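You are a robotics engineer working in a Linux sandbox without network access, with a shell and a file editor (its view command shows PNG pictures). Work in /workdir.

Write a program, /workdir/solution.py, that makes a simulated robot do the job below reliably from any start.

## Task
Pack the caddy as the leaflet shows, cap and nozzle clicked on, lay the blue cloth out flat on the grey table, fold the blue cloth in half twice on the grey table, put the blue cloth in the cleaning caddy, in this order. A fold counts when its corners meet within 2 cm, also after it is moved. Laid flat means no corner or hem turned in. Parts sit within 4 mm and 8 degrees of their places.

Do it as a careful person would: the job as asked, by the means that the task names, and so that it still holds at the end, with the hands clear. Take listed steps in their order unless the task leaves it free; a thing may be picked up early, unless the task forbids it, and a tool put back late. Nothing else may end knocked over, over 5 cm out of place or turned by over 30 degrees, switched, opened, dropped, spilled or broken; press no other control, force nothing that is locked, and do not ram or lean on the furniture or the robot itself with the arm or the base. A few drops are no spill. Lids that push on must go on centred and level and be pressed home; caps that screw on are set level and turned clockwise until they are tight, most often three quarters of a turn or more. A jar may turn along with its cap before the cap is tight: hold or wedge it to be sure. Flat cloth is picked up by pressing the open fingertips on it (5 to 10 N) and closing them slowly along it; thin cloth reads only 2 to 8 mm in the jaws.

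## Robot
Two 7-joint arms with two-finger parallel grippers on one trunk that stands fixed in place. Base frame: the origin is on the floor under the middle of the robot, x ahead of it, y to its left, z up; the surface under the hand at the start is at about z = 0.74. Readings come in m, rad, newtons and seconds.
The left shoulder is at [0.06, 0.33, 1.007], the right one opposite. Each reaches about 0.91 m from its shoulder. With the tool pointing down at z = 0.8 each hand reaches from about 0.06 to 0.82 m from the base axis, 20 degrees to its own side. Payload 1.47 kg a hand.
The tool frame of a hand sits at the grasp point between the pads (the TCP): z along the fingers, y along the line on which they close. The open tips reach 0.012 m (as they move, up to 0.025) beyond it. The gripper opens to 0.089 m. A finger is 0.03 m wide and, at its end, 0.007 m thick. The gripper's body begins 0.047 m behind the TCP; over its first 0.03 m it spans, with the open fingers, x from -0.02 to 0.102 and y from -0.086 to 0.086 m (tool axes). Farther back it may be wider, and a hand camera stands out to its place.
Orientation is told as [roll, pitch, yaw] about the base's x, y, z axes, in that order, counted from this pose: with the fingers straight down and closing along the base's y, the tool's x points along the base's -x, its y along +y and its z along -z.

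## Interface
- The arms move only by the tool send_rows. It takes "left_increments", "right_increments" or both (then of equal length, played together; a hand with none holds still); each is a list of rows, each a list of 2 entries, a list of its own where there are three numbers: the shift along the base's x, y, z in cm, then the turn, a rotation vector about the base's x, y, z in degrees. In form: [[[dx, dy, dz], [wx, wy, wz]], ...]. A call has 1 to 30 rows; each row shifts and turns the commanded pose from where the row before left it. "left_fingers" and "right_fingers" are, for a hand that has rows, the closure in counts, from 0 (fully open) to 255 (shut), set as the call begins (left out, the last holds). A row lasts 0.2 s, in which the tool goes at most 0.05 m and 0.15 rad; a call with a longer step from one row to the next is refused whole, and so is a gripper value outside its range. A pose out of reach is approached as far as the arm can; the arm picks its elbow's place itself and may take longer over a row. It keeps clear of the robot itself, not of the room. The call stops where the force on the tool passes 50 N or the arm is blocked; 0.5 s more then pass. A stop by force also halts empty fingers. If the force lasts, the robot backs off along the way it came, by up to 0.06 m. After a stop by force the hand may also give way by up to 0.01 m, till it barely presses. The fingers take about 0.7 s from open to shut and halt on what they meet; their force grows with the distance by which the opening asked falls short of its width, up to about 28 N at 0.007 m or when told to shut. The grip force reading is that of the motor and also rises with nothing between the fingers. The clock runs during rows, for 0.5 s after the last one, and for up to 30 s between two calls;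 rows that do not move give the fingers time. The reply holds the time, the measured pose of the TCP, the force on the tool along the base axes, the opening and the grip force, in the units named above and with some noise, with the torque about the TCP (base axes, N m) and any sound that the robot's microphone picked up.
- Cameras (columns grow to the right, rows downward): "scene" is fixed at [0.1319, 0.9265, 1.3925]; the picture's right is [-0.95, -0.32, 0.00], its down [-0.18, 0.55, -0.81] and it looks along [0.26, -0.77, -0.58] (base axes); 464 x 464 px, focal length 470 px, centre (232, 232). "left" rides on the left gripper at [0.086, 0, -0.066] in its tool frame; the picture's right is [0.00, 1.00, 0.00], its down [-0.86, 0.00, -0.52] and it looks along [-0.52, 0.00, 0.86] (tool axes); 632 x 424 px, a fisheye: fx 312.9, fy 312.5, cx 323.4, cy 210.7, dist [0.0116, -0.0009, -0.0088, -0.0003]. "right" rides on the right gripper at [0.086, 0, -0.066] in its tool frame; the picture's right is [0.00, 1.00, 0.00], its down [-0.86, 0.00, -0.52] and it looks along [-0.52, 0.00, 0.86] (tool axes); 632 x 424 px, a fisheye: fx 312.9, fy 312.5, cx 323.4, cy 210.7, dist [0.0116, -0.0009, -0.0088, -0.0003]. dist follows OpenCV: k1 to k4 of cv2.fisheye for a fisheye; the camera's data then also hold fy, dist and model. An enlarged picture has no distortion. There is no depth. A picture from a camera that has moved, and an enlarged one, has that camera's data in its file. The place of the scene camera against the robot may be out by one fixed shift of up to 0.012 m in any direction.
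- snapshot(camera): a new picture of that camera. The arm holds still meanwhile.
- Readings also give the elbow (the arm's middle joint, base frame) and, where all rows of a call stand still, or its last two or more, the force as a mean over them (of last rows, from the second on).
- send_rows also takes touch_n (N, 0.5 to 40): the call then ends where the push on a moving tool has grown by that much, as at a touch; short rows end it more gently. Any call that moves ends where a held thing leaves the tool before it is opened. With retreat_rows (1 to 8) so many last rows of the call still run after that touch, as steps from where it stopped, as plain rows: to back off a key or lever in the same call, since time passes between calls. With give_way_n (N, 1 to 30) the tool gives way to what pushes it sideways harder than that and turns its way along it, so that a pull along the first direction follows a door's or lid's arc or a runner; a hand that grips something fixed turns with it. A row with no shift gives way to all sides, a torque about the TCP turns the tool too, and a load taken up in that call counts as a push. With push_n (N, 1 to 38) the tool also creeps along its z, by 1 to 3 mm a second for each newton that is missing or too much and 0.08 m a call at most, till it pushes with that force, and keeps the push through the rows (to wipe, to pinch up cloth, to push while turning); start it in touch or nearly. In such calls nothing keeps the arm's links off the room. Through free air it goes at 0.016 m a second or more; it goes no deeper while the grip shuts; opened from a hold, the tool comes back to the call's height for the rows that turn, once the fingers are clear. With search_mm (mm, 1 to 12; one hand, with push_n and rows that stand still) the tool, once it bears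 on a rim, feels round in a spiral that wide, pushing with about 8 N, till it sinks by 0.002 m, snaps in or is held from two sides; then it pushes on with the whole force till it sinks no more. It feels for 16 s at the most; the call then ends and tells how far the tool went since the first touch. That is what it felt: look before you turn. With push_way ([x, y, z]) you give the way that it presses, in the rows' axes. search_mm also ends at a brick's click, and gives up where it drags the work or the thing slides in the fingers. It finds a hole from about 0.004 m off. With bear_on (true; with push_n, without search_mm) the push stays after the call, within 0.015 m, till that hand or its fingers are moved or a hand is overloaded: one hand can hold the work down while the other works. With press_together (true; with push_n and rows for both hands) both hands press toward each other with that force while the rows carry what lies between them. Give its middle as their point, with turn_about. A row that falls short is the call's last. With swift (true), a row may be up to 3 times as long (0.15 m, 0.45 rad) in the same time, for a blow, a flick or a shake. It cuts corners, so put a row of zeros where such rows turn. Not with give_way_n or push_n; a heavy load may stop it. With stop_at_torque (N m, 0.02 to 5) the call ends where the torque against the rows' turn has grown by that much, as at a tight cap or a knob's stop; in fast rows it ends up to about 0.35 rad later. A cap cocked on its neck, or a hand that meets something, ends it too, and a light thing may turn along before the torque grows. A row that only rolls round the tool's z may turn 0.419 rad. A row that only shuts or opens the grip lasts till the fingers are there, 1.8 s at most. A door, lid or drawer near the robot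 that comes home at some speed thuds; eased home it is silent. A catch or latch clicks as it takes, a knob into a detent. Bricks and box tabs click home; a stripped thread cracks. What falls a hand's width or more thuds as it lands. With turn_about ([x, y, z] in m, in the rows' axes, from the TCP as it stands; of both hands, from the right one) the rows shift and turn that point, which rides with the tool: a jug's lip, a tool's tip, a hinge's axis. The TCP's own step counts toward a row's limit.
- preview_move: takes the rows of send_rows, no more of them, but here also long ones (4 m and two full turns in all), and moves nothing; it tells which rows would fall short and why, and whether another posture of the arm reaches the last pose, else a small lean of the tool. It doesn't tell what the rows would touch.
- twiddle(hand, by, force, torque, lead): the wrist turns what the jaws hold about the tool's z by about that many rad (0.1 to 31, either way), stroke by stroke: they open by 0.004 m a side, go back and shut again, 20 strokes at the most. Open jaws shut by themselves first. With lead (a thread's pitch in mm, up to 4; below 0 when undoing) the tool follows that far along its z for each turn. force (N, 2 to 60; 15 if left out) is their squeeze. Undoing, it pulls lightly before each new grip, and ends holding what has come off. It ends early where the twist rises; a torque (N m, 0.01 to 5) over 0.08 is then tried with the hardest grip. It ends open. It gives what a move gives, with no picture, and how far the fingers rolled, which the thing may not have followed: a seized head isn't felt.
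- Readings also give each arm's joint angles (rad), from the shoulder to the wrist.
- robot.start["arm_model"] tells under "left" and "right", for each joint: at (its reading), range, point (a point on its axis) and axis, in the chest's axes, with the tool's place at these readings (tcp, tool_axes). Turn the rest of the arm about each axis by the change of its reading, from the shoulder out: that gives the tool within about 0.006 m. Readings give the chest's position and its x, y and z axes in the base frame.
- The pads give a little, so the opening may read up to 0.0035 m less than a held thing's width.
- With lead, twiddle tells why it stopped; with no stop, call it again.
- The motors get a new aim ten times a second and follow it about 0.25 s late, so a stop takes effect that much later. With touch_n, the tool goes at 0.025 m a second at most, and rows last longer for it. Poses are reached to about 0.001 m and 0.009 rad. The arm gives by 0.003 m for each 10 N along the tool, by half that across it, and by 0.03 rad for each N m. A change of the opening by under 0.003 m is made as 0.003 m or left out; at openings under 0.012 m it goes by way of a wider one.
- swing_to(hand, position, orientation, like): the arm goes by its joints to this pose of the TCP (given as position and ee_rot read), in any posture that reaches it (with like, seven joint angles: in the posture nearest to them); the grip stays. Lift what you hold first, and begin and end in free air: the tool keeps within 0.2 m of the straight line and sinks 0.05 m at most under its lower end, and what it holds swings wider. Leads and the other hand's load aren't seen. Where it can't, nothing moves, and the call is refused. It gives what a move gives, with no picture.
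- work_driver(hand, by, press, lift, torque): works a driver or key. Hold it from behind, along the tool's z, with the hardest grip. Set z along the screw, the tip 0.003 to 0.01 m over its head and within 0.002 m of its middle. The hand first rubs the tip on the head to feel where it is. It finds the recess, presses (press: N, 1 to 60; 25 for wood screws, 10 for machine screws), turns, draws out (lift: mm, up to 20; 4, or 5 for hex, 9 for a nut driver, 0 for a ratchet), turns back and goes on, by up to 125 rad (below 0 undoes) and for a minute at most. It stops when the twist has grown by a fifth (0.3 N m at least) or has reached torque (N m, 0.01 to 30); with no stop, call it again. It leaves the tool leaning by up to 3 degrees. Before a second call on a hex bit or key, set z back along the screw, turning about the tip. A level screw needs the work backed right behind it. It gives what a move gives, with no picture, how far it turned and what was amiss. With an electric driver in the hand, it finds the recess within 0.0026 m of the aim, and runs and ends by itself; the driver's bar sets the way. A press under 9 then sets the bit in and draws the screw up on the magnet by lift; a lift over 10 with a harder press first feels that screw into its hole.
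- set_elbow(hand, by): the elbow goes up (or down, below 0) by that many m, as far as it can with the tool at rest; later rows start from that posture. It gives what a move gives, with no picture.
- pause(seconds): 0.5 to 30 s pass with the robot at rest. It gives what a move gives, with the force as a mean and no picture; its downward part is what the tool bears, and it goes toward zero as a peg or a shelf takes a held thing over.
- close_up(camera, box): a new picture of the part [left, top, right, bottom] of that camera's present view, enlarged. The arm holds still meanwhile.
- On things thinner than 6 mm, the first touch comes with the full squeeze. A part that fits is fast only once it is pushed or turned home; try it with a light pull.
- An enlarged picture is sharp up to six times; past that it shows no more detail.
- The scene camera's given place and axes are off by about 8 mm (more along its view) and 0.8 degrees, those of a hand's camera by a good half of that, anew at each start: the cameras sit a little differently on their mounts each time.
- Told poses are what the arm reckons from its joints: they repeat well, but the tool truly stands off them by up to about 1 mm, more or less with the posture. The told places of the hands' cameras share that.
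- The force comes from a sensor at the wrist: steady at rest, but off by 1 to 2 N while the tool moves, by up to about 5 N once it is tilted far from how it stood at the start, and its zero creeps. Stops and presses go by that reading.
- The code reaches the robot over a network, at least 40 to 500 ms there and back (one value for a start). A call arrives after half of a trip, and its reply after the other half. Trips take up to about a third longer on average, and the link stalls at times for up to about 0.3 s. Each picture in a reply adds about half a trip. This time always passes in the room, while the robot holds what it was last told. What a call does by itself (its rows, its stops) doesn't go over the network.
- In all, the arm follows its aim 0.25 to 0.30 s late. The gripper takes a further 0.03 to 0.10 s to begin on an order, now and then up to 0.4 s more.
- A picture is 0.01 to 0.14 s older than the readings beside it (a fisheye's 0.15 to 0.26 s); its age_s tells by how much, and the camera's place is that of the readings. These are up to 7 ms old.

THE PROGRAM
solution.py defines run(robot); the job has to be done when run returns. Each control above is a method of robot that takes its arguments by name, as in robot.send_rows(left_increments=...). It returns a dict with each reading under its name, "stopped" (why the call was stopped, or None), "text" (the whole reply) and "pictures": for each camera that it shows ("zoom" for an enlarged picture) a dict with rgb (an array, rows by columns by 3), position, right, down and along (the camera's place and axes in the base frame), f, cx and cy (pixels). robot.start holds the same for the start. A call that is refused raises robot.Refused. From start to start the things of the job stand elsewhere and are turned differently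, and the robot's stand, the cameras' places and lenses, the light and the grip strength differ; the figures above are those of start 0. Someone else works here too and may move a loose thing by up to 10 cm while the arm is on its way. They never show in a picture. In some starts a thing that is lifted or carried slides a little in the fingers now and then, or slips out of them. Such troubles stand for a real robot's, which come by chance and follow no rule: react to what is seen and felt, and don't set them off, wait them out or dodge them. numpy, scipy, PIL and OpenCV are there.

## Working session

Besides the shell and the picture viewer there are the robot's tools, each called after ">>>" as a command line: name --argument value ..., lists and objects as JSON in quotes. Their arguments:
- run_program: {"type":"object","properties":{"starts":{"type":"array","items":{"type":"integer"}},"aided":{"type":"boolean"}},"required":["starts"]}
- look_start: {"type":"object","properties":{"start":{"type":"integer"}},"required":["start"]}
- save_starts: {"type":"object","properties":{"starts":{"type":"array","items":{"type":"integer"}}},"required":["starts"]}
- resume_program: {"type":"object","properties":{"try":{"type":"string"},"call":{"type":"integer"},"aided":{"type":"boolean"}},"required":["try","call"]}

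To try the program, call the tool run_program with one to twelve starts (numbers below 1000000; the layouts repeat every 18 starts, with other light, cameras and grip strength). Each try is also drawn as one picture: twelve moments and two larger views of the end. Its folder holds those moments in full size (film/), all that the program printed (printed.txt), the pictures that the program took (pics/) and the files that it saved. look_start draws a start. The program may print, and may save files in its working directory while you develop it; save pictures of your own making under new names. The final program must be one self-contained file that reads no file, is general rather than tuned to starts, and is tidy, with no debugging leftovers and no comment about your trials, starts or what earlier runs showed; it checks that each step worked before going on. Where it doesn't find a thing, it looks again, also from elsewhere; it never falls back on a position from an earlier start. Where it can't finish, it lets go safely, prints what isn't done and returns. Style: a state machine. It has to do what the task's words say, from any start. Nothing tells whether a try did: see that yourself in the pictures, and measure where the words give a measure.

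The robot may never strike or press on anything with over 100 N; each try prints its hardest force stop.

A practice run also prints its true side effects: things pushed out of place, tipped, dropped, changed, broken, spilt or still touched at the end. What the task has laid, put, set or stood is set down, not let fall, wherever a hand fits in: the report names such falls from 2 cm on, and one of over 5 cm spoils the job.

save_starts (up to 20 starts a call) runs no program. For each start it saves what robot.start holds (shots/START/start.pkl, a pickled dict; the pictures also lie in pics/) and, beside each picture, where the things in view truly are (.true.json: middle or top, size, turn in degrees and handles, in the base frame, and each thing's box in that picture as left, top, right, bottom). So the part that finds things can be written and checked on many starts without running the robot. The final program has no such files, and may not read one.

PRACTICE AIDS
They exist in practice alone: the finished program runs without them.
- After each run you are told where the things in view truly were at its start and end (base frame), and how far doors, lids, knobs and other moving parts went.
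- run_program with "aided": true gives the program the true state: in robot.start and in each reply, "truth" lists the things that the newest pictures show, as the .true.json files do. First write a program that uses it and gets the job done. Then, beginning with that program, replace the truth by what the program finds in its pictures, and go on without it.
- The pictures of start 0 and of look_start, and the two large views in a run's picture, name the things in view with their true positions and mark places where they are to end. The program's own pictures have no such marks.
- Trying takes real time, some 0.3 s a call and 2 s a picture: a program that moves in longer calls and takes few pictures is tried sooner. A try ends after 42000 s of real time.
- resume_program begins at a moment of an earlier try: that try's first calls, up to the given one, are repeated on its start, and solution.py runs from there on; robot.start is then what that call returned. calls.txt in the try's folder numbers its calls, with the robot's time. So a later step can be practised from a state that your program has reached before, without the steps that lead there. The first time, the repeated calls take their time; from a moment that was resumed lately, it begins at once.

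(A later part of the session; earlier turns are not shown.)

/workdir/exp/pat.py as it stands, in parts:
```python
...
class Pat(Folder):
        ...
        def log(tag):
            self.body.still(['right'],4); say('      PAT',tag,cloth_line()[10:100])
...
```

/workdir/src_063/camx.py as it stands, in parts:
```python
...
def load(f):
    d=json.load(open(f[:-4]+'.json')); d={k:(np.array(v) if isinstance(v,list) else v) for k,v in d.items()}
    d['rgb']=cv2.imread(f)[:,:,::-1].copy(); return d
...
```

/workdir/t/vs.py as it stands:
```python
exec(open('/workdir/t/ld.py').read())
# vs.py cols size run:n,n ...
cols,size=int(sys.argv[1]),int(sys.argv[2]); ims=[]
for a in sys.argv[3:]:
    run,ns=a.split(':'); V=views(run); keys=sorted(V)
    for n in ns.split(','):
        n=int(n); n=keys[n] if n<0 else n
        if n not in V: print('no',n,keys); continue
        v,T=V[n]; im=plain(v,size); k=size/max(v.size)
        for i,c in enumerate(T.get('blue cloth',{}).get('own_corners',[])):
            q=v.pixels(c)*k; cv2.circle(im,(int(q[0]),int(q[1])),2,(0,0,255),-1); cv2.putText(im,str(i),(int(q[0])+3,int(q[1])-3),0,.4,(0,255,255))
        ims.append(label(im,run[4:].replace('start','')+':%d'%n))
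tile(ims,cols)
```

```bash
cd /workdir; awk '/#257 /{f=1} f' runs/063_start168/log.txt | cut -c1-220 | head -24; echo; awk '/#337 /{f=1} f' runs/063_start160/log.txt | cut -c1-220 | head -14; grep -E "^#.*(FIRST_FOLD|LAY_HALF|SECOND_FOLD)|square|quad|holds" runs/063_start168/log.txt | tail -24 | head -16 | cut -c1-200
```

```text
#257 t=632 real=925 PUSH_TO_EDGE gaps 88.8 88.8 apart 434 open 0.27 top 21 SPREAD xy 23 3d 24 [[-9, -4, 1], [13, 5, 6], [-3, 1, 3], [-1, 0, 0]] at [259 -73 741]
      overhang [217 -85] expected [205 -72] tip [  0 -56   0] C [[218, -77, 742], [241, -68, 747], [224, -72, 744], [226, -73, 741]] #263
      overhang [184 -82] expected [181 -79] tip [  0 -68   0] C [[184, -72, 743], [206, -63, 747], [189, -67, 744], [191, -68, 741]] #265
      overhang [183 -83] expected [181 -82] tip [ -1 -70   0] C [[184, -73, 743], [204, -63, 747], [188, -68, 744], [190, -69, 741]] #267
      overhang [184 -84] expected [181 -82] tip [  0 -72   0] C [[184, -74, 744], [202, -64, 747], [186, -68, 745], [189, -70, 741]] #269
#269 t=653 real=971 LEAVE_EDGE gaps 88.8 79.6 apart 152 open 0.24 top 33 SPREAD xy 20 3d 20 [[-6, -5, 3], [12, 5, 6], [-4, 1, 4], [-1, -1, 0]] at [190 -69 741]
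#270 t=657 real=982 CHECK_SECOND_FOLD gaps 88.8 79.6 apart 235 open 0.26 top 20 SPREAD xy 23 3d 24 [[-9, -4, 1], [13, 5, 6], [-4, 1, 3], [-1, -1, 0]] at [189 -68 741]
      change_posture right [ 0.4239 -0.4294  1.0199] [-0.33  -0.723 -0.005  2.698  0.269  0.67  -0.503]
      slab tan True [ 0.4633 -0.4295  0.769 ] 199 0.98
      quad len [183 180 176 180] dents [4 3 2 1] tips [3 6 2 2] ['--', '--', 'C0[ 0 -3]', '--'] #275
#275 t=664 real=992 PUSH_TO_EDGE gaps 88.8 88.8 apart 447 open 0.26 top 20 SPREAD xy 23 3d 24 [[-9, -4, 1], [13, 5, 6], [-4, 1, 3], [-1, -1, 0]] at [189 -68 741]
      change_posture right [ 0.3007 -0.1628  1.0197] [ 0.833 -1.009  0.033  2.786 -0.419  1.042  2.581]
      overhang [184 -78] expected [180 -76] tip [  0 -65   0] C [[184, -55, 740], [205, -62, 757], [187, -67, 760], [187, -69, 740]] #282
      overhang [184 -79] expected [181 -78] tip [  0 -67  -1] C [[184, -58, 739], [205, -62, 756], [187, -67, 758], [188, -69, 739]] #284
      overhang [184 -79] expected [181 -79] tip [  0 -68   0] C [[184, -58, 740], [205, -63, 756], [187, -67, 758], [188, -69, 740]] #286
      overhang [185 -79] expected [181 -78] tip [  0 -67   0] C [[184, -58, 740], [205, -63, 756], [187, -67, 758], [188, -69, 740]] #288
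#288 t=693 real=1034 LEAVE_EDGE gaps 88.8 79.6 apart 155 open 0.25 top 31 SPREAD xy 21 3d 26 [[-7, 6, 0], [14, 1, 16], [-4, -3, 18], [-3, -5, 0]] at [191 -64 740]
#289 t=696 real=1042 CHECK_SECOND_FOLD gaps 88.8 79.6 apart 233 open 0.26 top 20 SPREAD xy 24 3d 24 [[-9, -3, 1], [14, 4, 7], [-3, 0, 4], [-2, -2, 0]] at [189 -68 740]
      change_posture right [ 0.4235 -0.4295  1.0198] [-0.337 -0.724  0.     2.702  0.283  0.668 -0.511]
      slab tan True [ 0.4636 -0.4293  0.769 ] 199 0.99
      quad len [182 180 177 181] dents [5 3 4 1] tips [2 6 5 1] ['--', '--', 'C0[-1 -5]', '--'] #294
#294 t=704 real=1050 PUSH_TO_EDGE gaps 88.8 88.8 apart 456 open 0.26 top 20 SPREAD xy 24 3d 24 [[-9, -3, 1], [14, 4, 7], [-3, 0, 4], [-2, -2, 0]] at [189 -68 740]
      change_posture right [ 0.3002 -0.1632  1.02  ] [ 0.833 -1.007  0.033  2.782 -0.415  1.049  2.578]
      overhang [184 -79] expected [179 -76] tip [  0 -65   0] C [[184, -56, 740], [205, -63, 756], [187, -67, 758], [187, -69, 740]] #301

#337 t=753 real=1463 PUSH_TO_EDGE gaps 88.8 88.8 apart 505 open 0.27 top 28 SPREAD xy 23 3d 24 [[3, 0, 23], [0, -8, 0], [2, -8, 2], [-6, 14, 8]] at [301 -23 741]
      overhang [228 -29] expected [205 -25] tip [  0 -12   0] C [[267, 10, 761], [229, -27, 741], [231, -27, 743], [224, -4, 753]] #343
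      overhang [176 -28] expected [181 -27] tip [  0 -15   0] C [[194, -7, 769], [184, -23, 740], [185, -23, 742], [180, -1, 746]] #345
#345 t=771 real=1494 TAKE_FOLDED gaps 88.8 79.9 apart 155 open 0.25 top 31 SPREAD xy 22 3d 34 [[8, 6, 29], [-2, -10, 0], [-1, -10, 2], [-6, 12, 6]] at [186 -14 740]
GIVEUP dev limit
      holds [('l', 2.3, 0.8456), ('r', 2.3, 0.8448)]
      square C3[-3  0] s0.25 blunt 2 98 C [[290, 53, 81], [614, -52, 84], [595, -175, 2], [264, -71, 1]] #236
      square C2[-2  2] s0.91 blunt 0 98 C [[290, 53, 81], [614, -52, 84], [595, -175, 2], [264, -71, 1]] #237
#237 t=590 real=802 CLOSE_FIRST_FOLD gaps 2.3 2.3 apart 301 open 0.56 top 98 C [[290, 53, 81], [614, -52, 84], [595, -175, 2], [264, -71, 1]]
#239 t=594 real=820 CHECK_FIRST_FOLD gaps 50.1 50.4 apart 302 open 0.52 top 18 MISS 8 15 [ 7  4 -1] [  6 -14  -3]
      quad len [176 360 176 356] dents [0 1 3 2] tips [2 1 3 3] ['--', 'C0[-3  3]', 'C2[1 1]', '--'] #242
#242 t=600 real=828 SECOND_FOLD gaps 88.8 88.4 apart 403 open 0.52 top 18 MISS 8 15 [ 7  4 -1] [  6 -14  -3]
      holds [('l', 6.4, 0.7665), ('r', 4.8, 0.7643)]
#249 t=618 real=871 CLOSE_SECOND_FOLD gaps 6.4 4.8 apart 122 open 0.47 top 19 MISS 8 5 [ 8  3 -1] [ 4 -1 -4]
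      square C0[-4  1] s-0.05 blunt 3 87 MISS 8 111 [ 8  3 -1] [ 79  49 -61] #251
#254 t=626 real=916 CHECK_SECOND_FOLD gaps 30.0 30.0 apart 247 open 0.27 top 21 SPREAD xy 23 3d 24 [[-9, -4, 1], [13, 5, 6], [-3, 1, 3], [-1, 0, 0]] at [259 -73 741]
      quad len [186 179 175 181] dents [4 3 2 3] tips [5 6 3 0] ['--', '--', 'C0[ 1 -2]', '--'] #257
#270 t=657 real=982 CHECK_SECOND_FOLD gaps 88.8 79.6 apart 235 open 0.26 top 20 SPREAD xy 23 3d 24 [[-9, -4, 1], [13, 5, 6], [-4, 1, 3], [-1, -1, 0]] at [189 -68 741]
      quad len [183 180 176 180] dents [4 3 2 1] tips [3 6 2 2] ['--', '--', 'C0[ 0 -3]', '--'] #275
#289 t=696 real=1042 CHECK_SECOND_FOLD gaps 88.8 79.6 apart 233 open 0.26 top 20 SPREAD xy 24 3d 24 [[-9, -3, 1], [14, 4, 7], [-3, 0, 4], [-2, -2, 0]] at [189 -68 740]
      quad len [182 180 177 181] dents [5 3 4 1] tips [2 6 5 1] ['--', '--', 'C0[-1 -5]', '--'] #294
```

```bash
cd /workdir; cat > t/f3.py <<'EOF'
import re,glob,sys,json
rows=[]
for f in sorted(glob.glob('runs/%s*/log.txt'%(sys.argv[1] if len(sys.argv)>1 else '0[456]'))):
    g=None; mid=None
    for l in open(f):
        l=re.sub(r'\s+',' ',l).strip().replace('[ ','[')
        if g and l.startswith('square'): mid=(re.search(r'MISS \d+ (\d+) .*\] (\[.*\])',l) or re.search(r'(SPREAD)(.*?)\[',l) or [0,'?','?']); mid=mid[1]
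        m=re.match(r'#(\d+) t=\d+ real=\d+ ([A-Z_]+) gaps (\S+) (\S+) apart (\d+)(.*)',l)
        if not m: continue
        n,r=m.group(2),m.group(6)
        if n=='SECOND_FOLD': f1=(re.search(r'MISS \d+ \d+ .*\] (\[.*)',r) or [0,''])[1]
        if n=='CLOSE_SECOND_FOLD': g=m.group(3,4); pin=(re.search(r'MISS \d+ \d+ .*\] (\[.*)',r) or [0,''])[1]; mid=None
        if n=='CHECK_SECOND_FOLD' and g:
            s=re.search(r'xy (\d+) 3d (\d+)',r)
            try: v=[int(x) for x in f1.strip('[]').split()]
            except: v=[0,0,0]
            if v: rows.append((v[0]*(-1 if v[2]>0 else 1),f[5:-8].replace('_start','_'),'%s/%s'%g,f1,'pin',pin,'mid',mid,s.group(1,2) if s else 'EAR'))
            g=None
for r in sorted(rows,key=lambda r:r[0]): print(*r)
EOF
python3 t/f3.py | tr -d "'" 
```

```text
-18 048_78 5.2/10.7 [-18 -23 0] pin [-10 -25 3] mid 32 (42, 46)
-13 043_3 11.2/11.6 [-13 12 -2] pin [-12 12 -2] mid ? EAR
-10 045_40 7.1/4.8 [-10 -14 0] pin [-4 -13 33] mid 35 (23, 31)
-9 044_3 6.8/5.2 [-9 -12 -12] pin [-8 -11 -12] mid 18 (20, 20)
-8 048_75 12.2/10.9 [-8 -14 0] pin [-4 -17 -1] mid ? EAR
-7 049_29 12.9/5.3 [-7 5 0] pin [-7 5 0] mid 9 (24, 28)
-6 062_40 6.7/3.2 [6 -11 1] pin [6 -11 0] mid 12 (14, 23)
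-2 063_160 4.8/4.8 [2 3 2] pin [2 2 2] mid 3 (23, 24)
-1 049_33 8.0/6.7 [-1 -8 -2] pin [0 -1 -5] mid 6 (7, 15)
-1 055_116 7.9/6.4 [-1 -1 -1] pin [-1 -1 -4] mid 5 (5, 11)
-1 055_122 6.1/3.8 [1 0 2] pin [1 -1 33] mid 33 (28, 29)
-1 062_114 7.9/6.8 [-1 -3 -2] pin [0 -2 -6] mid 6 (9, 16)
-1 062_40 7.1/8.4 [-1 -4 -2] pin [-1 -1 -5] mid 4 (8, 15)
0 045_51 8.4/7.2 [0 -3 -2] pin [-2 -5 -5] mid 8 (13, 18)
0 049_43 6.5/8.4 [0 -9 -2] pin [-2 -4 -15] mid 19 (8, 13)
0 049_56 7.6/6.1 [0 -10 -3] pin [-1 -4 -6] mid 6 (6, 15)
0 062_152 8.1/6.7 [0 -2 -2] pin [-1 -3 -5] mid 5 (28, 30)
0 063_166 7.2/14.0 [0 2 -2] pin [-1 2 -7] mid 6 (8, 9)
1 045_39 7.6/7.1 [1 -6 -2] pin [-1 -6 -5] mid 10 (7, 13)
1 047_69 8.0/6.7 [1 -2 -2] pin [0 -1 -6] mid 8 (10, 18)
1 049_21 7.3/7.3 [1 -1 -2] pin [-1 -2 -5] mid 5 (8, 13)
1 049_39 6.9/7.1 [1 -5 -2] pin [-1 -5 -6] mid 8 (13, 22)
1 059_138 5.8/7.2 [1 -2 -2] pin [1 5 -5] mid 8 (24, 25)
1 059_143 6.7/8.5 [1 -7 -2] pin [-1 -8 -6] mid 10 (8, 14)
1 062_114 7.9/4.0 [1 -7 -6] pin [-4 -7 -33] mid 34 (16, 22)
2 047_59 7.6/7.6 [2 -4 -2] pin [0 -3 -6] mid 8 (13, 17)
2 048_74 9.7/5.9 [2 -7 -2] pin [-1 -7 -5] mid 9 (10, 18)
2 055_115 7.6/8.0 [2 -3 -2] pin [-1 -1 -5] mid 6 (7, 13)
2 059_123 7.5/6.1 [2 -2 -2] pin [0 1 -5] mid 6 (6, 16)
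2 059_140 4.9/4.2 [2 -2 -3] pin [1 3 -6] mid 6 (28, 28)
3 045_48 7.2/6.5 [3 -5 -2] pin [-2 -3 -5] mid 6 (10, 16)
3 047_55 7.6/6.5 [3 -4 -2] pin [-2 -6 -7] mid 9 (12, 15)
3 047_61 7.2/8.7 [3 -7 -2] pin [-3 -5 -13] mid 16 (11, 15)
3 047_64 7.0/9.6 [3 -4 -2] pin [-3 -6 -16] mid 18 (12, 14)
3 047_67 6.5/7.7 [3 -4 -2] pin [-1 -3 -6] mid 8 (14, 19)
3 048_73 6.7/6.7 [3 -4 -2] pin [-1 -4 -5] mid 8 (7, 13)
3 048_84 7.0/7.4 [3 -6 -2] pin [-1 -5 -5] mid 8 (6, 12)
3 048_88 9.6/7.8 [3 -4 -2] pin [-1 -4 -6] mid 6 (7, 14)
3 049_22 7.5/11.7 [3 1 0] pin [-1 0 -2] mid 2 (7, 12)
3 055_120 8.6/8.2 [3 -3 -2] pin [0 -1 -6] mid 7 (14, 17)
3 059_131 8.1/7.5 [3 -6 -2] pin [0 -5 -5] mid 7 (19, 21)
3 062_138 6.5/6.1 [3 0 -2] pin [-1 -1 -5] mid 6 (5, 14)
3 062_145 8.4/6.7 [3 -5 -2] pin [0 -4 -6] mid 6 (15, 18)
3 063_164 6.8/6.0 [3 -8 -2] pin [-1 -8 -6] mid 10 (12, 18)
4 045_52 6.4/6.0 [4 -7 -2] pin [-1 -4 -5] mid 6 (7, 15)
4 047_58 7.6/8.4 [4 -4 -2] pin [-2 -2 -14] mid 15 (16, 22)
4 048_77 7.6/8.0 [4 -6 -2] pin [-2 -4 -15] mid 16 (10, 14)
4 048_82 6.9/7.6 [4 -5 -2] pin [-1 -4 -5] mid 8 (7, 11)
4 059_142 9.1/6.5 [4 -7 -2] pin [-2 -7 -6] mid 8 (5, 14)
4 063_161 7.9/6.8 [4 -10 -2] pin [-1 -6 -5] mid 8 (5, 15)
4 063_169 7.6/7.3 [4 -7 -2] pin [-1 -5 -4] mid 7 (9, 14)
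5 045_38 7.6/6.5 [5 -5 -2] pin [-1 -6 -5] mid 8 (10, 15)
5 045_53 7.1/6.4 [5 -8 -2] pin [-2 -8 -6] mid 10 (10, 16)
5 047_63 7.0/5.2 [5 -5 -2] pin [-2 -8 -30] mid 31 (8, 16)
5 048_80 7.9/6.3 [5 0 -2] pin [0 -2 -5] mid 7 (6, 13)
5 049_31 8.0/7.2 [5 0 -1] pin [0 1 -4] mid 3 (13, 19)
5 049_65 7.0/11.8 [5 -6 -2] pin [-3 -4 -14] mid 15 (8, 15)
5 055_113 8.0/8.4 [5 -3 -2] pin [-1 -4 -5] mid 8 (10, 14)
5 062_147 8.1/6.8 [5 -2 -2] pin [-1 0 -5] mid 7 (10, 17)
5 062_149 8.0/13.2 [5 -3 -2] pin [-3 -3 -14] mid 33 (23, 28)
5 062_159 6.8/3.2 [5 -5 -2] pin [-2 -5 -32] mid 32 (12, 16)
5 063_163 7.1/5.9 [5 -2 -2] pin [-1 -4 -5] mid 7 (11, 15)
5 063_165 7.1/13.2 [5 -9 -2] pin [-1 -1 -17] mid 127 EAR
5 063_167 8.0/13.2 [5 -4 -2] pin [-2 -2 -14] mid 35 (16, 26)
5 063_171 9.9/5.4 [5 -6 -2] pin [-3 -8 -32] mid 33 (9, 18)
6 045_42 7.7/7.7 [6 -7 -2] pin [-1 -6 -3] mid 7 (8, 14)
6 045_50 8.0/4.8 [6 -3 -2] pin [-3 -6 -33] mid 34 (14, 22)
6 055_101 8.5/7.9 [6 -4 -2] pin [-2 -3 -14] mid 15 (11, 20)
6 055_117 7.2/10.3 [6 -6 -2] pin [-3 -6 -15] mid 18 (7, 13)
6 055_118 7.7/13.2 [6 -4 -2] pin [-3 -2 -19] mid 30 (16, 20)
6 055_121 6.6/7.4 [6 -3 -2] pin [0 -4 -5] mid 6 (12, 17)
6 059_137 7.7/13.3 [6 -4 -2] pin [-3 -5 -19] mid 30 (10, 14)
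6 062_122 6.7/3.5 [6 -4 -2] pin [-3 -8 -35] mid 36 (10, 16)
6 062_154 8.2/11.9 [6 -5 -1] pin [-3 -3 -13] mid 15 (8, 14)
6 063_168 6.4/4.8 [6 -14 -3] pin [4 -1 -4] mid 111 (23, 24)
7 047_68 8.1/13.3 [7 -2 -2] pin [-2 -1 -22] mid 33 (26, 31)
7 048_86 7.0/4.5 [7 -1 -1] pin [-1 -4 -32] mid 32 (8, 17)
7 048_89 7.3/8.3 [7 -3 -2] pin [-2 -5 -17] mid 18 (21, 22)
7 049_25 7.7/12.7 [7 -4 -2] pin [-2 -3 -18] mid 25 (9, 13)
7 055_112 8.1/5.6 [-7 4 1] pin [-7 3 1] mid 8 (13, 20)
7 055_114 7.7/13.6 [7 -6 -2] pin [-3 -5 -17] mid 27 (8, 14)
7 062_156 8.5/5.4 [7 -4 -2] pin [-2 -6 -33] mid 32 (14, 17)
7 063_170 8.5/12.7 [7 -1 -1] pin [-2 -1 -16] mid 119 EAR
8 045_36 8.1/6.0 [8 -8 -2] pin [3 4 -4] mid 6 (12, 13)
8 048_72 7.0/1.5 [8 -17 -3] pin [3 -7 -17] mid 108 (14, 14)
8 059_135 8.4/6.8 [8 -6 -2] pin [-1 -7 -30] mid 32 (14, 21)
8 063_162 6.6/3.1 [8 -5 -2] pin [-2 -7 -32] mid 31 (16, 21)
9 045_47 8.6/2.0 [9 -3 -2] pin [3 -4 -16] mid 105 (14, 14)
9 047_54 7.2/6.8 [9 -5 -2] pin [-2 -6 -30] mid 32 (13, 19)
9 055_119 7.1/6.0 [9 -5 -2] pin [-2 -9 -33] mid 34 (13, 18)
10 059_144 7.3/3.9 [10 -7 -2] pin [-2 -8 -30] mid 31 (12, 19)
11 049_49 7.3/7.3 [11 0 -1] pin [0 3 -1] mid 3 (7, 18)
```

```bash
cd /workdir; grep -nE "STOP|^#" runs/063_start164/log.txt | grep -B2 -A1 "passed" | cut -c1-210 | head -40; python3 t/vs.py 4 350 061_start139:56 063_start164:123 062_start156:101 062_start147:94 059_start142:103 062_start152:117 059_start143:119 055_start120:-1
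```

```text
61:#64 t=162.7 real=200 NEXT_PART blower | l [ 0.3503 -0.3775  0.8343] gap 88.8
62:#64 t=162.7 real=200 FIND_PART cap | l [ 0.3503 -0.3775  0.8343] gap 88.8
88:   #80 send_rows STOP stopped in row 15 (left hand): the force on the tool passed its limit at 54 N (the readings are from after the
90:   #81 send_rows STOP stopped in row 4 (left hand): the force on the tool passed its limit at 67 N (the readings are from after the 
94:   #83 send_rows STOP stopped in row 4 (right hand): the force on the tool passed its limit at 57 N (the readings are from after the
96:   #84 send_rows STOP stopped in row 3 (left hand): the force on the tool passed its limit at 61 N (the readings are from after the 
101:#85 t=206.2 real=257 FIND_PART cap | l [ 0.5127 -0.0509  0.9654] gap 88.8
102:   #86 send_rows STOP stopped in row 4 (left hand): the force on the tool passed its limit at 62 N (the readings are from after the 
107:#88 t=219.5 real=275 REACH_FOR_PART cap | l [ 0.2989 -0.0046  1.0605] gap 88.8
```

View /workdir/v/a.png

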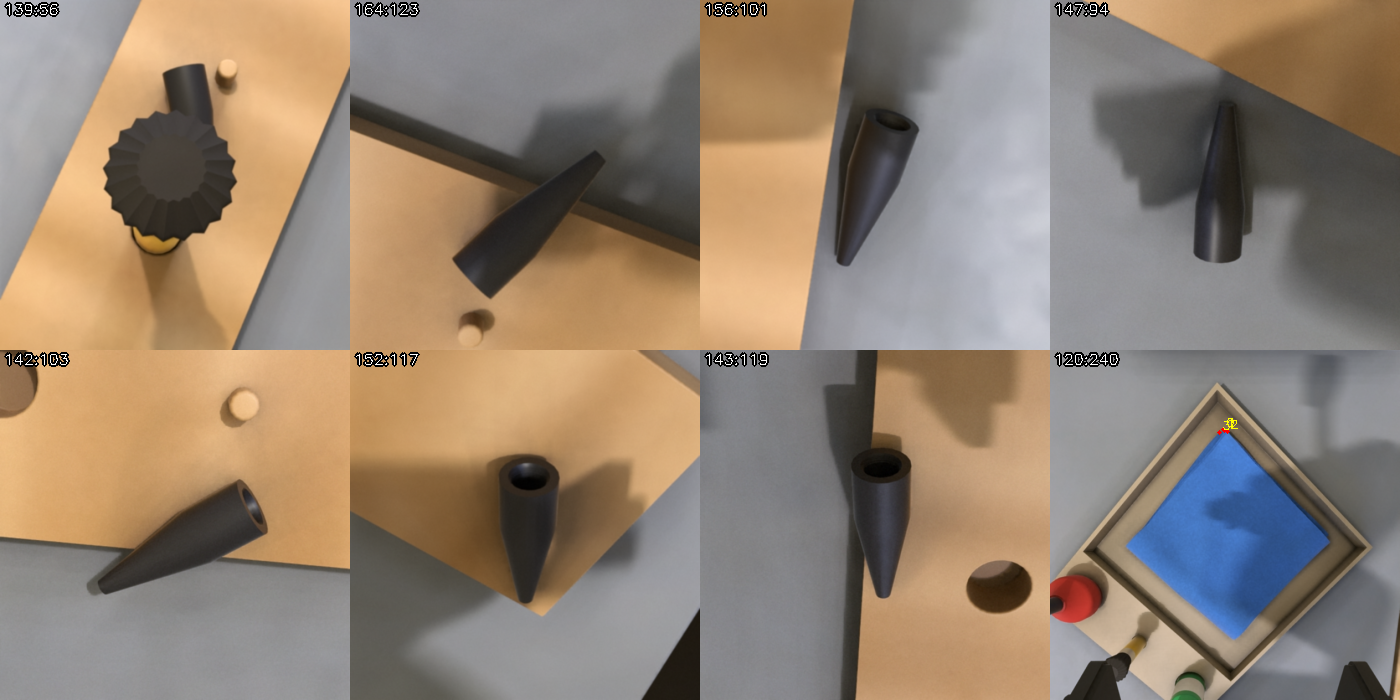

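```bash
cd /workdir; sed -n 62,112p runs/063_start164/log.txt | cut -c1-200; python3 - <<'EOF'
import pickle,numpy as np
np.set_printoptions(precision=3,suppress=True,linewidth=200)
for c in pickle.load(open('/workdir/runs/063_start164/calls.pkl','rb')):
    if 74<=c[0]<=88 and 'left_position' in c[3]:
        r=c[3]; print(c[0],c[1],[k for k in c[2]][:2],'L',np.array(r['left_position']),np.array(r['left_ee_rot']),np.array(r['left_force']),'el',np.array(r['left_elbow']),'R',np.array(r['right_position']),np.array(r['right_force']),'el',np.array(r['right_elbow']))
EOF
```

```text
#64 t=162.7 real=200 FIND_PART cap | l [ 0.3503 -0.3775  0.8343] gap 88.8
   #65 send_rows TEXT left hand out of reach, approached as far as the arm can: row 8 (row 8: the arm would meet the other arm; short by 0.013 m and 0.07 rad)
      NOT ARRIVED left [ -69.1 -335.1 -142.1] q [ 0.726  0.557  0.628  1.827  0.127  0.265 -0.492] want [ 1.1855 -0.4317  0.0027  2.3131 -0.5615  1.109   1.4044]
      slab tan False
      parts nozzle s0.62 [0.3324 0.3219 0.7459] t100.0 ERR[ -1.6  -1.1 -18.1] T100 | cap s0.85 [0.2123 0.195  0.755 ] t0.0 ERR[-2.7 -0.   0. ] T180
   #67 send_rows TEXT left hand out of reach, approached as far as the arm can: row 1 (row 1: the arm would meet the other arm; short by 0.008 m and 0.0 rad)
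      NOT ARRIVED left [-148.9 -664.9 -141. ] q [ 0.724  0.555  0.628  1.826  0.129  0.267 -0.492] want [ 0.0005 -1.0189  0.      2.7375 -0.0001  0.882  -0.    ]
      slab wood False
      parts nozzle s0.46 [ 0.3238 -0.397   0.7459] t100.0 ERR[ -10.2 -720.   -18.1] T100 | cap s0.85 [0.2123 0.195  0.755 ] t0.0 ERR[-2.7 -0.   0. ] T180
   #69 send_rows TEXT left hand out of reach, approached as far as the arm can: row 1 (row 1: the arm would meet the other arm; short by 0.007 m and 0.0 rad)
      NOT ARRIVED left [ -68.9 -804.9 -141. ] q [ 0.724  0.555  0.628  1.826  0.129  0.267 -0.492] want [-0.8114 -1.1006 -0.0059  2.7217  0.4147  1.1634 -0.9125]
      slab wood False
      parts nozzle s0.48 [ 0.3239 -0.397   0.7459] t100.0 ERR[ -10.1 -720.   -18.1] T100 | cap s0.85 [0.2123 0.195  0.755 ] t0.0 ERR[-2.7 -0.   0. ] T180
   #72 send_rows TEXT left hand out of reach, approached as far as the arm can: row 1 (row 1: the arm would meet the other arm; short by 0.007 m and 0.0 rad)
      NOT ARRIVED left [-308.9 -534.9 -141. ] q [ 0.724  0.555  0.628  1.826  0.129  0.267 -0.492] want [ 0.3112 -0.293   0.0003  2.2775 -0.2619  0.6541  0.4783]
      slab wood False
      parts nozzle s0.49 [ 0.3235 -0.3978  0.7459] t100.0 ERR[ -10.5 -720.8  -18.1] T100 | cap s0.85 [0.2123 0.195  0.755 ] t0.0 ERR[-2.7 -0.   0. ] T180
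   #74 send_rows TEXT left hand out of reach, approached as far as the arm can: row 1 (row 1: the arm would meet the other arm; short by 0.007 m and 0.0 rad)
      NOT ARRIVED left [-248.9 -834.9 -141. ] q [ 0.724  0.555  0.628  1.826  0.129  0.267 -0.492] want [-0.466  -0.4325 -0.0005  2.3827  0.3545  0.7308 -0.6772]
      slab wood False
      parts nozzle s0.49 [ 0.3235 -0.3953  0.7459] t100.0 ERR[ -10.5 -718.3  -18.1] T100 | cap s0.85 [0.2123 0.195  0.755 ] t0.0 ERR[-2.7 -0.   0. ] T180
   #76 send_rows TEXT left hand out of reach, approached as far as the arm can: row 1 (row 1: the arm would meet the other arm; short by 0.007 m and 0.0 rad)
   #77 send_rows TEXT left hand out of reach, approached as far as the arm can: row 1 (row 1: the arm would meet the other arm; short by 0.044 m and 0.105 rad)
      NOT ARRIVED left [ -18.6 -974.9 -101.9] q [ 0.724  0.555  0.628  1.826  0.129  0.267 -0.492] want [-1.0189 -0.3872 -0.0009  2.2699 -0.0004  1.2589 -0.4202]
      slab tan True [ 0.4726 -0.366   0.769 ] 159 0.97
      parts nozzle s0.57 [0.3235 0.3457 0.7459] t100.0 ERR[-10.5  22.7 -18.1] T100 | cap s0.85 [0.2123 0.195  0.755 ] t0.0 ERR[-2.7 -0.   0. ] T180
   #80 send_rows STOP stopped in row 15 (left hand): the force on the tool passed its limit at 54 N (the readings are from after the
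      NOT ARRIVED left [ 273.4 -677.7  -69.4] q [ 0.351  0.201  0.332  1.984 -0.087  0.602 -0.377] want [-1.0189 -0.3872 -0.0009  2.2699 -0.0004  1.2589 -0.4202]
   #81 send_rows STOP stopped in row 4 (left hand): the force on the tool passed its limit at 67 N (the readings are from after the 
      NOT ARRIVED right [145.6 232.1  19.4] q [-0.066 -0.363  0.422  2.274 -0.099  0.66   0.414] want [-0.3023 -0.9685  0.0003  2.7096  0.1986  0.8891 -0.3868]
      slab tan True [ 0.4721 -0.3663  0.769 ] 159 0.98
      parts nozzle s0.64 [0.2289 0.586  0.7459] t100.0 ERR[-105.1  263.   -18.1] T100 | cap s0.85 [0.2123 0.195  0.755 ] t0.0 ERR[-2.7 -0.   0. ] T180
   #83 send_rows STOP stopped in row 4 (right hand): the force on the tool passed its limit at 57 N (the readings are from after the
      NOT ARRIVED left [ 265.9 -672.8  -56.1] q [ 0.426  0.195  0.311  1.915 -0.309  0.771 -0.25 ] want [-1.0189 -0.3872 -0.0009  2.2699 -0.0004  1.2589 -0.4202]
   #84 send_rows STOP stopped in row 3 (left hand): the force on the tool passed its limit at 61 N (the readings are from after the 
   #84 send_rows TEXT the left wrist leant on something, up to 17 N
      NOT ARRIVED right [ 71.4 411.4  27.7] q [-0.019 -0.342  0.356  2.241 -0.037  0.675  0.276] want [-0.6786 -0.3327 -0.0001  2.2792  0.4612  0.8126 -0.9339]
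      slab tan False
      parts nozzle s0.70 [ 0.366  -0.0053  0.7459] t100.0 ERR[  32.  -328.3  -18.1] T100 | cap s0.85 [0.2123 0.195  0.755 ] t0.0 ERR[-2.7 -0.   0. ] T180
#85 t=206.2 real=257 FIND_PART cap | l [ 0.5127 -0.0509  0.9654] gap 88.8
   #86 send_rows STOP stopped in row 4 (left hand): the force on the tool passed its limit at 62 N (the readings are from after the 
   #86 send_rows TEXT the left wrist leant on something, up to 15 N
      NOT ARRIVED right [279.4 440.   64.6] q [-0.024 -0.351  0.302  2.232 -0.023  0.747  0.213] want [-1.0214 -0.3879 -0.      2.2702 -0.      1.2592 -0.4211]
      slab tan True [ 0.4727 -0.3653  0.769 ] 159 0.68
      parts nozzle s0.55 [0.3356 0.3407 0.7459] t100.0 ERR[  1.6  17.7 -18.1] T100 | cap s0.35 [0.2169 0.1977 0.755 ] t0.0 ERR[1.9 2.7 0. ] T180
#88 t=219.5 real=275 REACH_FOR_PART cap | l [ 0.2989 -0.0046  1.0605] gap 88.8
      plan right g35/20 0.83: az135 ln35 c0.12 o47 > az90 ln34 c0.12 o47 FINAL
      see cap s1.00 [0.215  0.1948 0.755 ] t180.0 ERR[ 0.  -0.2  0. ] T180
      plan right g-110/14 2.18: az120 ln70 c0.61 o47 > az29 ln-20 c0.07 o47 @0.32,0.15
#91 t=238.5 real=290 REACH_FOR_PART cap | r [0.2514 0.1636 0.8291] gap 88.8
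      plan right g-110/14 2.18: az120 ln70 c0.61 o47 > az29 ln-20 c0.07 o47 @0.32,0.15
74 send_rows ['left_increments', 'left_fingers'] L [ 0.231 -0.335  0.918] [0.157 0.658 1.635] [-0.1  0.9 -0.6] el [0.182 0.181 1.234] R [ 0.25 -0.64  1.02] [0.2 0.  0.4] el [-0.006 -0.3    1.296]
76 send_rows ['left_increments', 'left_fingers'] L [ 0.231 -0.335  0.918] [0.157 0.658 1.635] [-0.3  1.  -0.5] el [0.182 0.181 1.234] R [ 0.25 -0.64  1.02] [ 0.2 -0.1  0.3] el [-0.006 -0.3    1.296]
77 send_rows ['left_increments', 'left_fingers'] L [ 0.231 -0.335  0.918] [0.157 0.658 1.635] [-0.2  1.  -0.5] el [0.182 0.181 1.234] R [ 0.25 -0.64  1.02] [ 0.  -0.1  0.4] el [-0.006 -0.3    1.296]
78 send_rows ['right_increments', 'right_fingers'] L [ 0.231 -0.335  0.918] [0.157 0.658 1.635] [-0.2  0.9 -0.4] el [0.182 0.181 1.234] R [ 0.54  -0.15   1.059] [0.3 0.  0.1] el [ 0.031 -0.303  1.302]
80 send_rows ['left_increments', 'left_fingers'] L [ 0.523 -0.038  0.951] [-0.146  0.337  2.012] [ 0.4  0.5 -0.2] el [0.155 0.277 1.284] R [ 0.546 -0.124  1.073] [-0.7  1.8  0.4] el [ 0.037 -0.301  1.302]
81 send_rows ['right_increments', 'right_fingers'] L [ 0.504 -0.072  0.954] [-0.175  0.243  1.95 ] [ 0.3 -1.3  0.9] el [0.164 0.262 1.278] R [ 0.526 -0.168  1.079] [-0.9  0.6  1.2] el [ 0.002 -0.305  1.298]
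83 send_rows ['left_increments', 'left_fingers'] L [ 0.516 -0.033  0.964] [-0.269  0.192  1.951] [0.4 0.1 0.5] el [0.15  0.272 1.285] R [ 0.528 -0.139  1.087] [-0.6  2.4  1.7] el [ 0.007 -0.302  1.299]
84 send_rows ['right_increments', 'right_fingers'] L [ 0.513 -0.051  0.965] [-0.248  0.098  1.972] [ 1.3 -0.7  0.1] el [0.169 0.255 1.274] R [ 0.532 -0.169  1.087] [-0.5  1.9  1.4] el [ 0.008 -0.311  1.3  ]
86 send_rows ['right_increments', 'right_fingers'] L [ 0.509 -0.074  0.969] [-0.256  0.038  1.955] [ 1.5 -0.2  0.4] el [0.182 0.238 1.262] R [ 0.529 -0.2    1.085] [-0.6  1.7  0.9] el [ 0.007 -0.313  1.299]
87 send_rows ['left_increments', 'left_fingers'] L [ 0.299 -0.005  1.06 ] [ 0.004  0.579 -3.14 ] [ 1.5 -0.1 -0.2] el [-0.024  0.374  1.289] R [ 0.529 -0.201  1.083] [0.2 0.7 0.3] el [ 0.006 -0.312  1.299]
```

```bash
cd /workdir; sed -n 75,280p src/a_base.py
```

```text
class Arm:
    """Kinematics of one arm, from the model that the robot hands out; it works on many poses at once."""

    def __init__(self, start, hand):
        model = start["arm_model"][hand]
        chest, axes = np.array(start["chest position"]), np.array(start["chest axes"])
        self.zero = np.array(model["at"])
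        self.points = np.array(model["point"]) @ axes + chest
        self.axes = unit(np.array(model["axis"]) @ axes)
        self.skews = np.cross(np.eye(3), self.axes[:, None])
        self.tcp = np.array(model["tcp"]) @ axes + chest
        self.tool = Rotation.from_matrix((np.array(model["tool_axes"]) @ axes).T).as_matrix()
        self.shoulder = self.points[0]
        self.low, self.high = np.array(model["range"]).T
        self.low[[3, 5]], self.high[5] = (0.7, -1.2), 2.7

    def forward(self, q):
        R, t = np.tile(np.eye(3), (len(q), 1, 1)), np.zeros((len(q), 3))
        points, axes = np.empty((2, len(q), 7, 3))
        for i, skew in enumerate(self.skews):
            points[:, i], axes[:, i] = R @ self.points[i] + t, R @ self.axes[i]
            by = (q[:, i] - self.zero[i])[:, None, None]
            R = R @ (np.eye(3) + np.sin(by) * skew + (1 - np.cos(by)) * skew @ skew)
            t = points[:, i] - R @ self.points[i]
        return R @ self.tcp + t, R @ self.tool, points, axes

    def postures(self, p, R):
        """Joint angles for poses, with the elbow up and the wrist bent down; not a number where out of reach."""
        away = p - 0.25 * R[..., 2] - self.shoulder
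        q = np.tile([0.0, 0.0, 0.0, 1.9, 0.0, 1.24, 0.0], (len(p), 1))
        q[:, 0] = np.arctan2(away[:, 1], away[:, 0])
        _, tool, _, axes = self.forward(q)
        across = unit(R[..., 1] - R[:, 2:, 1] * (R[..., 2] - UP) / np.minimum(R[:, 2:, 2] - 1, -0.1))
        q[:, 6] = np.arctan2((np.cross(tool[..., 1], across) * axes[:, 6]).sum(1), (tool[..., 1] * across).sum(1))
        todo = np.flatnonzero(np.linalg.norm(away, axis=1) < 0.73)
        solved = np.zeros(len(p), bool)
        for _ in range(20):
            if not len(todo):
                break
            tcp, tool, points, axes = self.forward(q[todo])
            error = np.c_[p[todo] - tcp, 0.25 * rotvec(R[todo] @ tool.transpose(0, 2, 1)), -0.05 * q[todo, 2]]
            J = np.dstack([np.cross(axes, tcp[:, None] - points), 0.25 * axes, 0 * axes[..., :1]])
            J[:, 2, 6] = 0.05
            step = np.linalg.solve(J @ J.transpose(0, 2, 1) + 2e-4 * np.eye(7), J @ error[..., None])[..., 0]
            q[todo] += step * np.minimum(1.0, 0.6 / (np.abs(step).max(1, keepdims=True) + 1e-9))
            q[:, :6] = np.clip(q[:, :6], self.low[:6], self.high[:6])
            solved[todo] = np.abs(error[:, :6]).max(1) < 5e-4
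            todo = todo[~solved[todo]]
        q[:, 6] = (q[:, 6] + np.pi) % (2 * np.pi) - np.pi
        return np.where(solved[:, None], q, np.nan)

    def posture(self, p, R):
        return self.postures(np.array([p], float), np.array([R]))[0]

    def track(self, q, path):
        """The postures that the arm passes through on rows, where it always moves its joints as little as it can."""
        postures = [q]
        for (p, R), share in product(path, (0.5, 1.0)):
            tcp, tool, points, axes = (a[0] for a in self.forward(postures[-1][None]))
            J = np.c_[np.cross(axes, tcp - points), axes]
            error = share * np.r_[p - tcp, rotvec(R @ tool.T)]
            postures.append(postures[-1] + J @ np.linalg.solve(J.T @ J + 1e-4 * np.eye(6), error))
        return np.array(postures)

    def elbow(self, q):
        return self.forward(q[None])[2][0, 3]

    def spine(self, q):
        """Points along the arm from the shoulder to the hand."""
        joints = self.forward(np.nan_to_num(q))[2]
        links = [np.linspace(joints[:, a], joints[:, b], 6, axis=1) for a, b in ((0, 3), (3, 5), (5, 6))]
        return np.concatenate(links, 1)

    def slack(self, q):
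        """Room left in the tightest joint, in rad; below zero where the pose can't be held."""
        return np.nan_to_num(np.minimum(q - self.low, self.high - q).min(-1), nan=-1.0)


class Body:
    """Moves the two arms and keeps the newest readings."""

    STEP, TURN = 0.048, 0.145

    def __init__(self, robot):
        self.robot = robot
        self.reading = robot.start
        self.arms = {hand: Arm(robot.start, hand) for hand in HANDS}

    def call(self, name, **arguments):
        reply = getattr(self.robot, name)(**arguments)
        if "left_position" in reply:
            self.reading = reply
        return reply

    def pose(self, hand):
        R = Rotation.from_euler("xyz", self.reading[hand + "_ee_rot"]).as_matrix() @ TOOL_DOWN
        return np.array(self.reading[hand + "_position"]), R

    def at(self, hand):
        return np.array(self.reading[hand + "_position"])

    def joints(self, hand):
        return np.array(self.reading[hand + "_joint angles"])

    def gap(self, hand):
        return self.reading[hand + "_finger_gap"]

    def grips(self, hand):
        return self.reading[hand + "_grip_force"] > 12

    def force(self, hand):
        return np.array(self.reading[hand + "_force"])

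    def has_bumped(self, hand):
        """Whether the last move ended against something in the room."""
        stopped = self.reading["stopped"] or ""
        return np.linalg.norm(self.force(hand)) > 12 or "force" in stopped or "outside" in stopped

    def follow(self, paths, gaps=None, **options):
        """Plays lists of poses, a row each; gaps sets the jaws' openings as it begins."""
        count = max(len(path) for path in paths.values())
        rows = {}
        for hand, path in paths.items():
            poses = [self.pose(hand)] + list(path) + [path[-1]] * (count - len(path))
            rows[hand] = [[(100 * (b[0] - a[0])).tolist(), np.degrees(rotvec(b[1] @ a[1].T)).tolist()]
                          for a, b in zip(poses, poses[1:])]
        for first in range(0, count, 30):
            arguments = {hand + "_increments": rows[hand][first:first + 30] for hand in rows}
            for hand, gap in (gaps or {}).items():
                arguments[hand + "_fingers"] = int(np.clip(round(255 * (1 - gap / FULL_GAP)), 0, 255))
            reply = self.call("send_rows", **arguments, **options)
            if reply["stopped"]:
                break
        return reply

    def line(self, start, end, count):
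        swing = rotvec(end[1] @ start[1].T)
        return [(start[0] + s * (end[0] - start[0]), turn(s * swing) @ start[1])
                for s in np.arange(1, count + 1) / count]

    def rows_needed(self, start, end, step):
        return max(1, int(np.ceil(max(np.linalg.norm(end[0] - start[0]) / step,
                                      np.linalg.norm(rotvec(end[1] @ start[1].T)) / self.TURN))))

    def through(self, routes, step=STEP):
        """Rows along straight legs through the given poses, the hands keeping pace leg by leg."""
        paths = {hand: [] for hand in routes}
        last = {hand: self.pose(hand) for hand in routes}
        for leg in range(max(len(route) for route in routes.values())):
            ends = {hand: route[min(leg, len(route) - 1)] for hand, route in routes.items()}
            ends = {hand: (np.asarray(p, float), last[hand][1] if R is None else R) for hand, (p, R) in ends.items()}
            count = max(self.rows_needed(last[hand], ends[hand], step) for hand in routes)
            for hand in routes:
                paths[hand] += self.line(last[hand], ends[hand], count)
            last = ends
        return paths

    def rows_along(self, hand, poses, step=STEP):
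        """Rows at an even pace along a chain of poses, keeping its sharp corners."""
        poses = [self.pose(hand)] + poses
        path, kept = [], poses[0]
        for pose, after in zip(poses[1:], poses[2:] + [None]):
            straight = after is not None and angle(pose[0] - kept[0], after[0] - pose[0]) < 0.5
            passed_by = straight and self.rows_needed(kept, after, step) == 1
            if not passed_by and not np.allclose(pose[0], kept[0], atol=1e-6):
                path, kept = path + self.line(kept, pose, self.rows_needed(kept, pose, step)), pose
        return path

    def move(self, hand, p, R=None, gap=None, step=STEP, **options):
        return self.follow(self.through({hand: [(p, R)]}, step), None if gap is None else {hand: gap}, **options)

    def still(self, hands, rows, gaps=None, **options):
        return self.follow({hand: [self.pose(hand)] * rows for hand in hands}, gaps, **options)

    def way_round(self, hand, p, R, pieces=10):
        """Poses on the way to a pose that keep the joints off their stops."""
        arm, now = self.arms[hand], self.joints(hand)
        goal = arm.posture(p, R)
        if np.isnan(goal[0]):
            return self.line(self.pose(hand), (p, R), pieces)
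        shares = np.arange(pieces + 1)[:, None] / pieces
        places, turns, _, _ = arm.forward(now + shares * (goal - now))
        places[:, 2] = self.at(hand)[2] + shares[:, 0] * (p[2] - self.at(hand)[2])
        return list(zip(places[1:-1], turns[1:-1])) + [(p, R)]

    def keeps_posture(self, hand, path):
        """Whether those rows leave the elbow up and the joints off their stops."""
        arm = self.arms[hand]
        passed, usual = arm.track(self.joints(hand), path), arm.posture(*path[-1])
        return np.isnan(usual[0]) or (np.abs(passed[4:, [0, 6]]).max(initial=0) < arm.high[0] - 0.02
                                      and arm.slack(passed[-1]) > min(0.15, arm.slack(usual) - 0.08)
                                      and arm.elbow(passed[-1])[2] > arm.elbow(usual)[2] - 0.1)

    def swing(self, hand, p, R):
        """Goes by the joints into the usual posture for a pose, and tells whether the robot would."""
        like, orientation = self.arms[hand].posture(p, R), Rotation.from_matrix(R @ TOOL_DOWN).as_euler("xyz")
        arguments = {"position": np.asarray(p).tolist(), "orientation": orientation.tolist(), "like": like.tolist()}
        try:
            return not np.isnan(like[0]) and not self.call("swing_to", hand=hand, **arguments)["stopped"]
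        except self.robot.Refused:
            return False

    def is_at(self, hand, p, R, within=0.003):
        now, turned = self.pose(hand)
        return np.linalg.norm(now - p) < within and np.linalg.norm(rotvec(R @ turned.T)) < 12 * within
```

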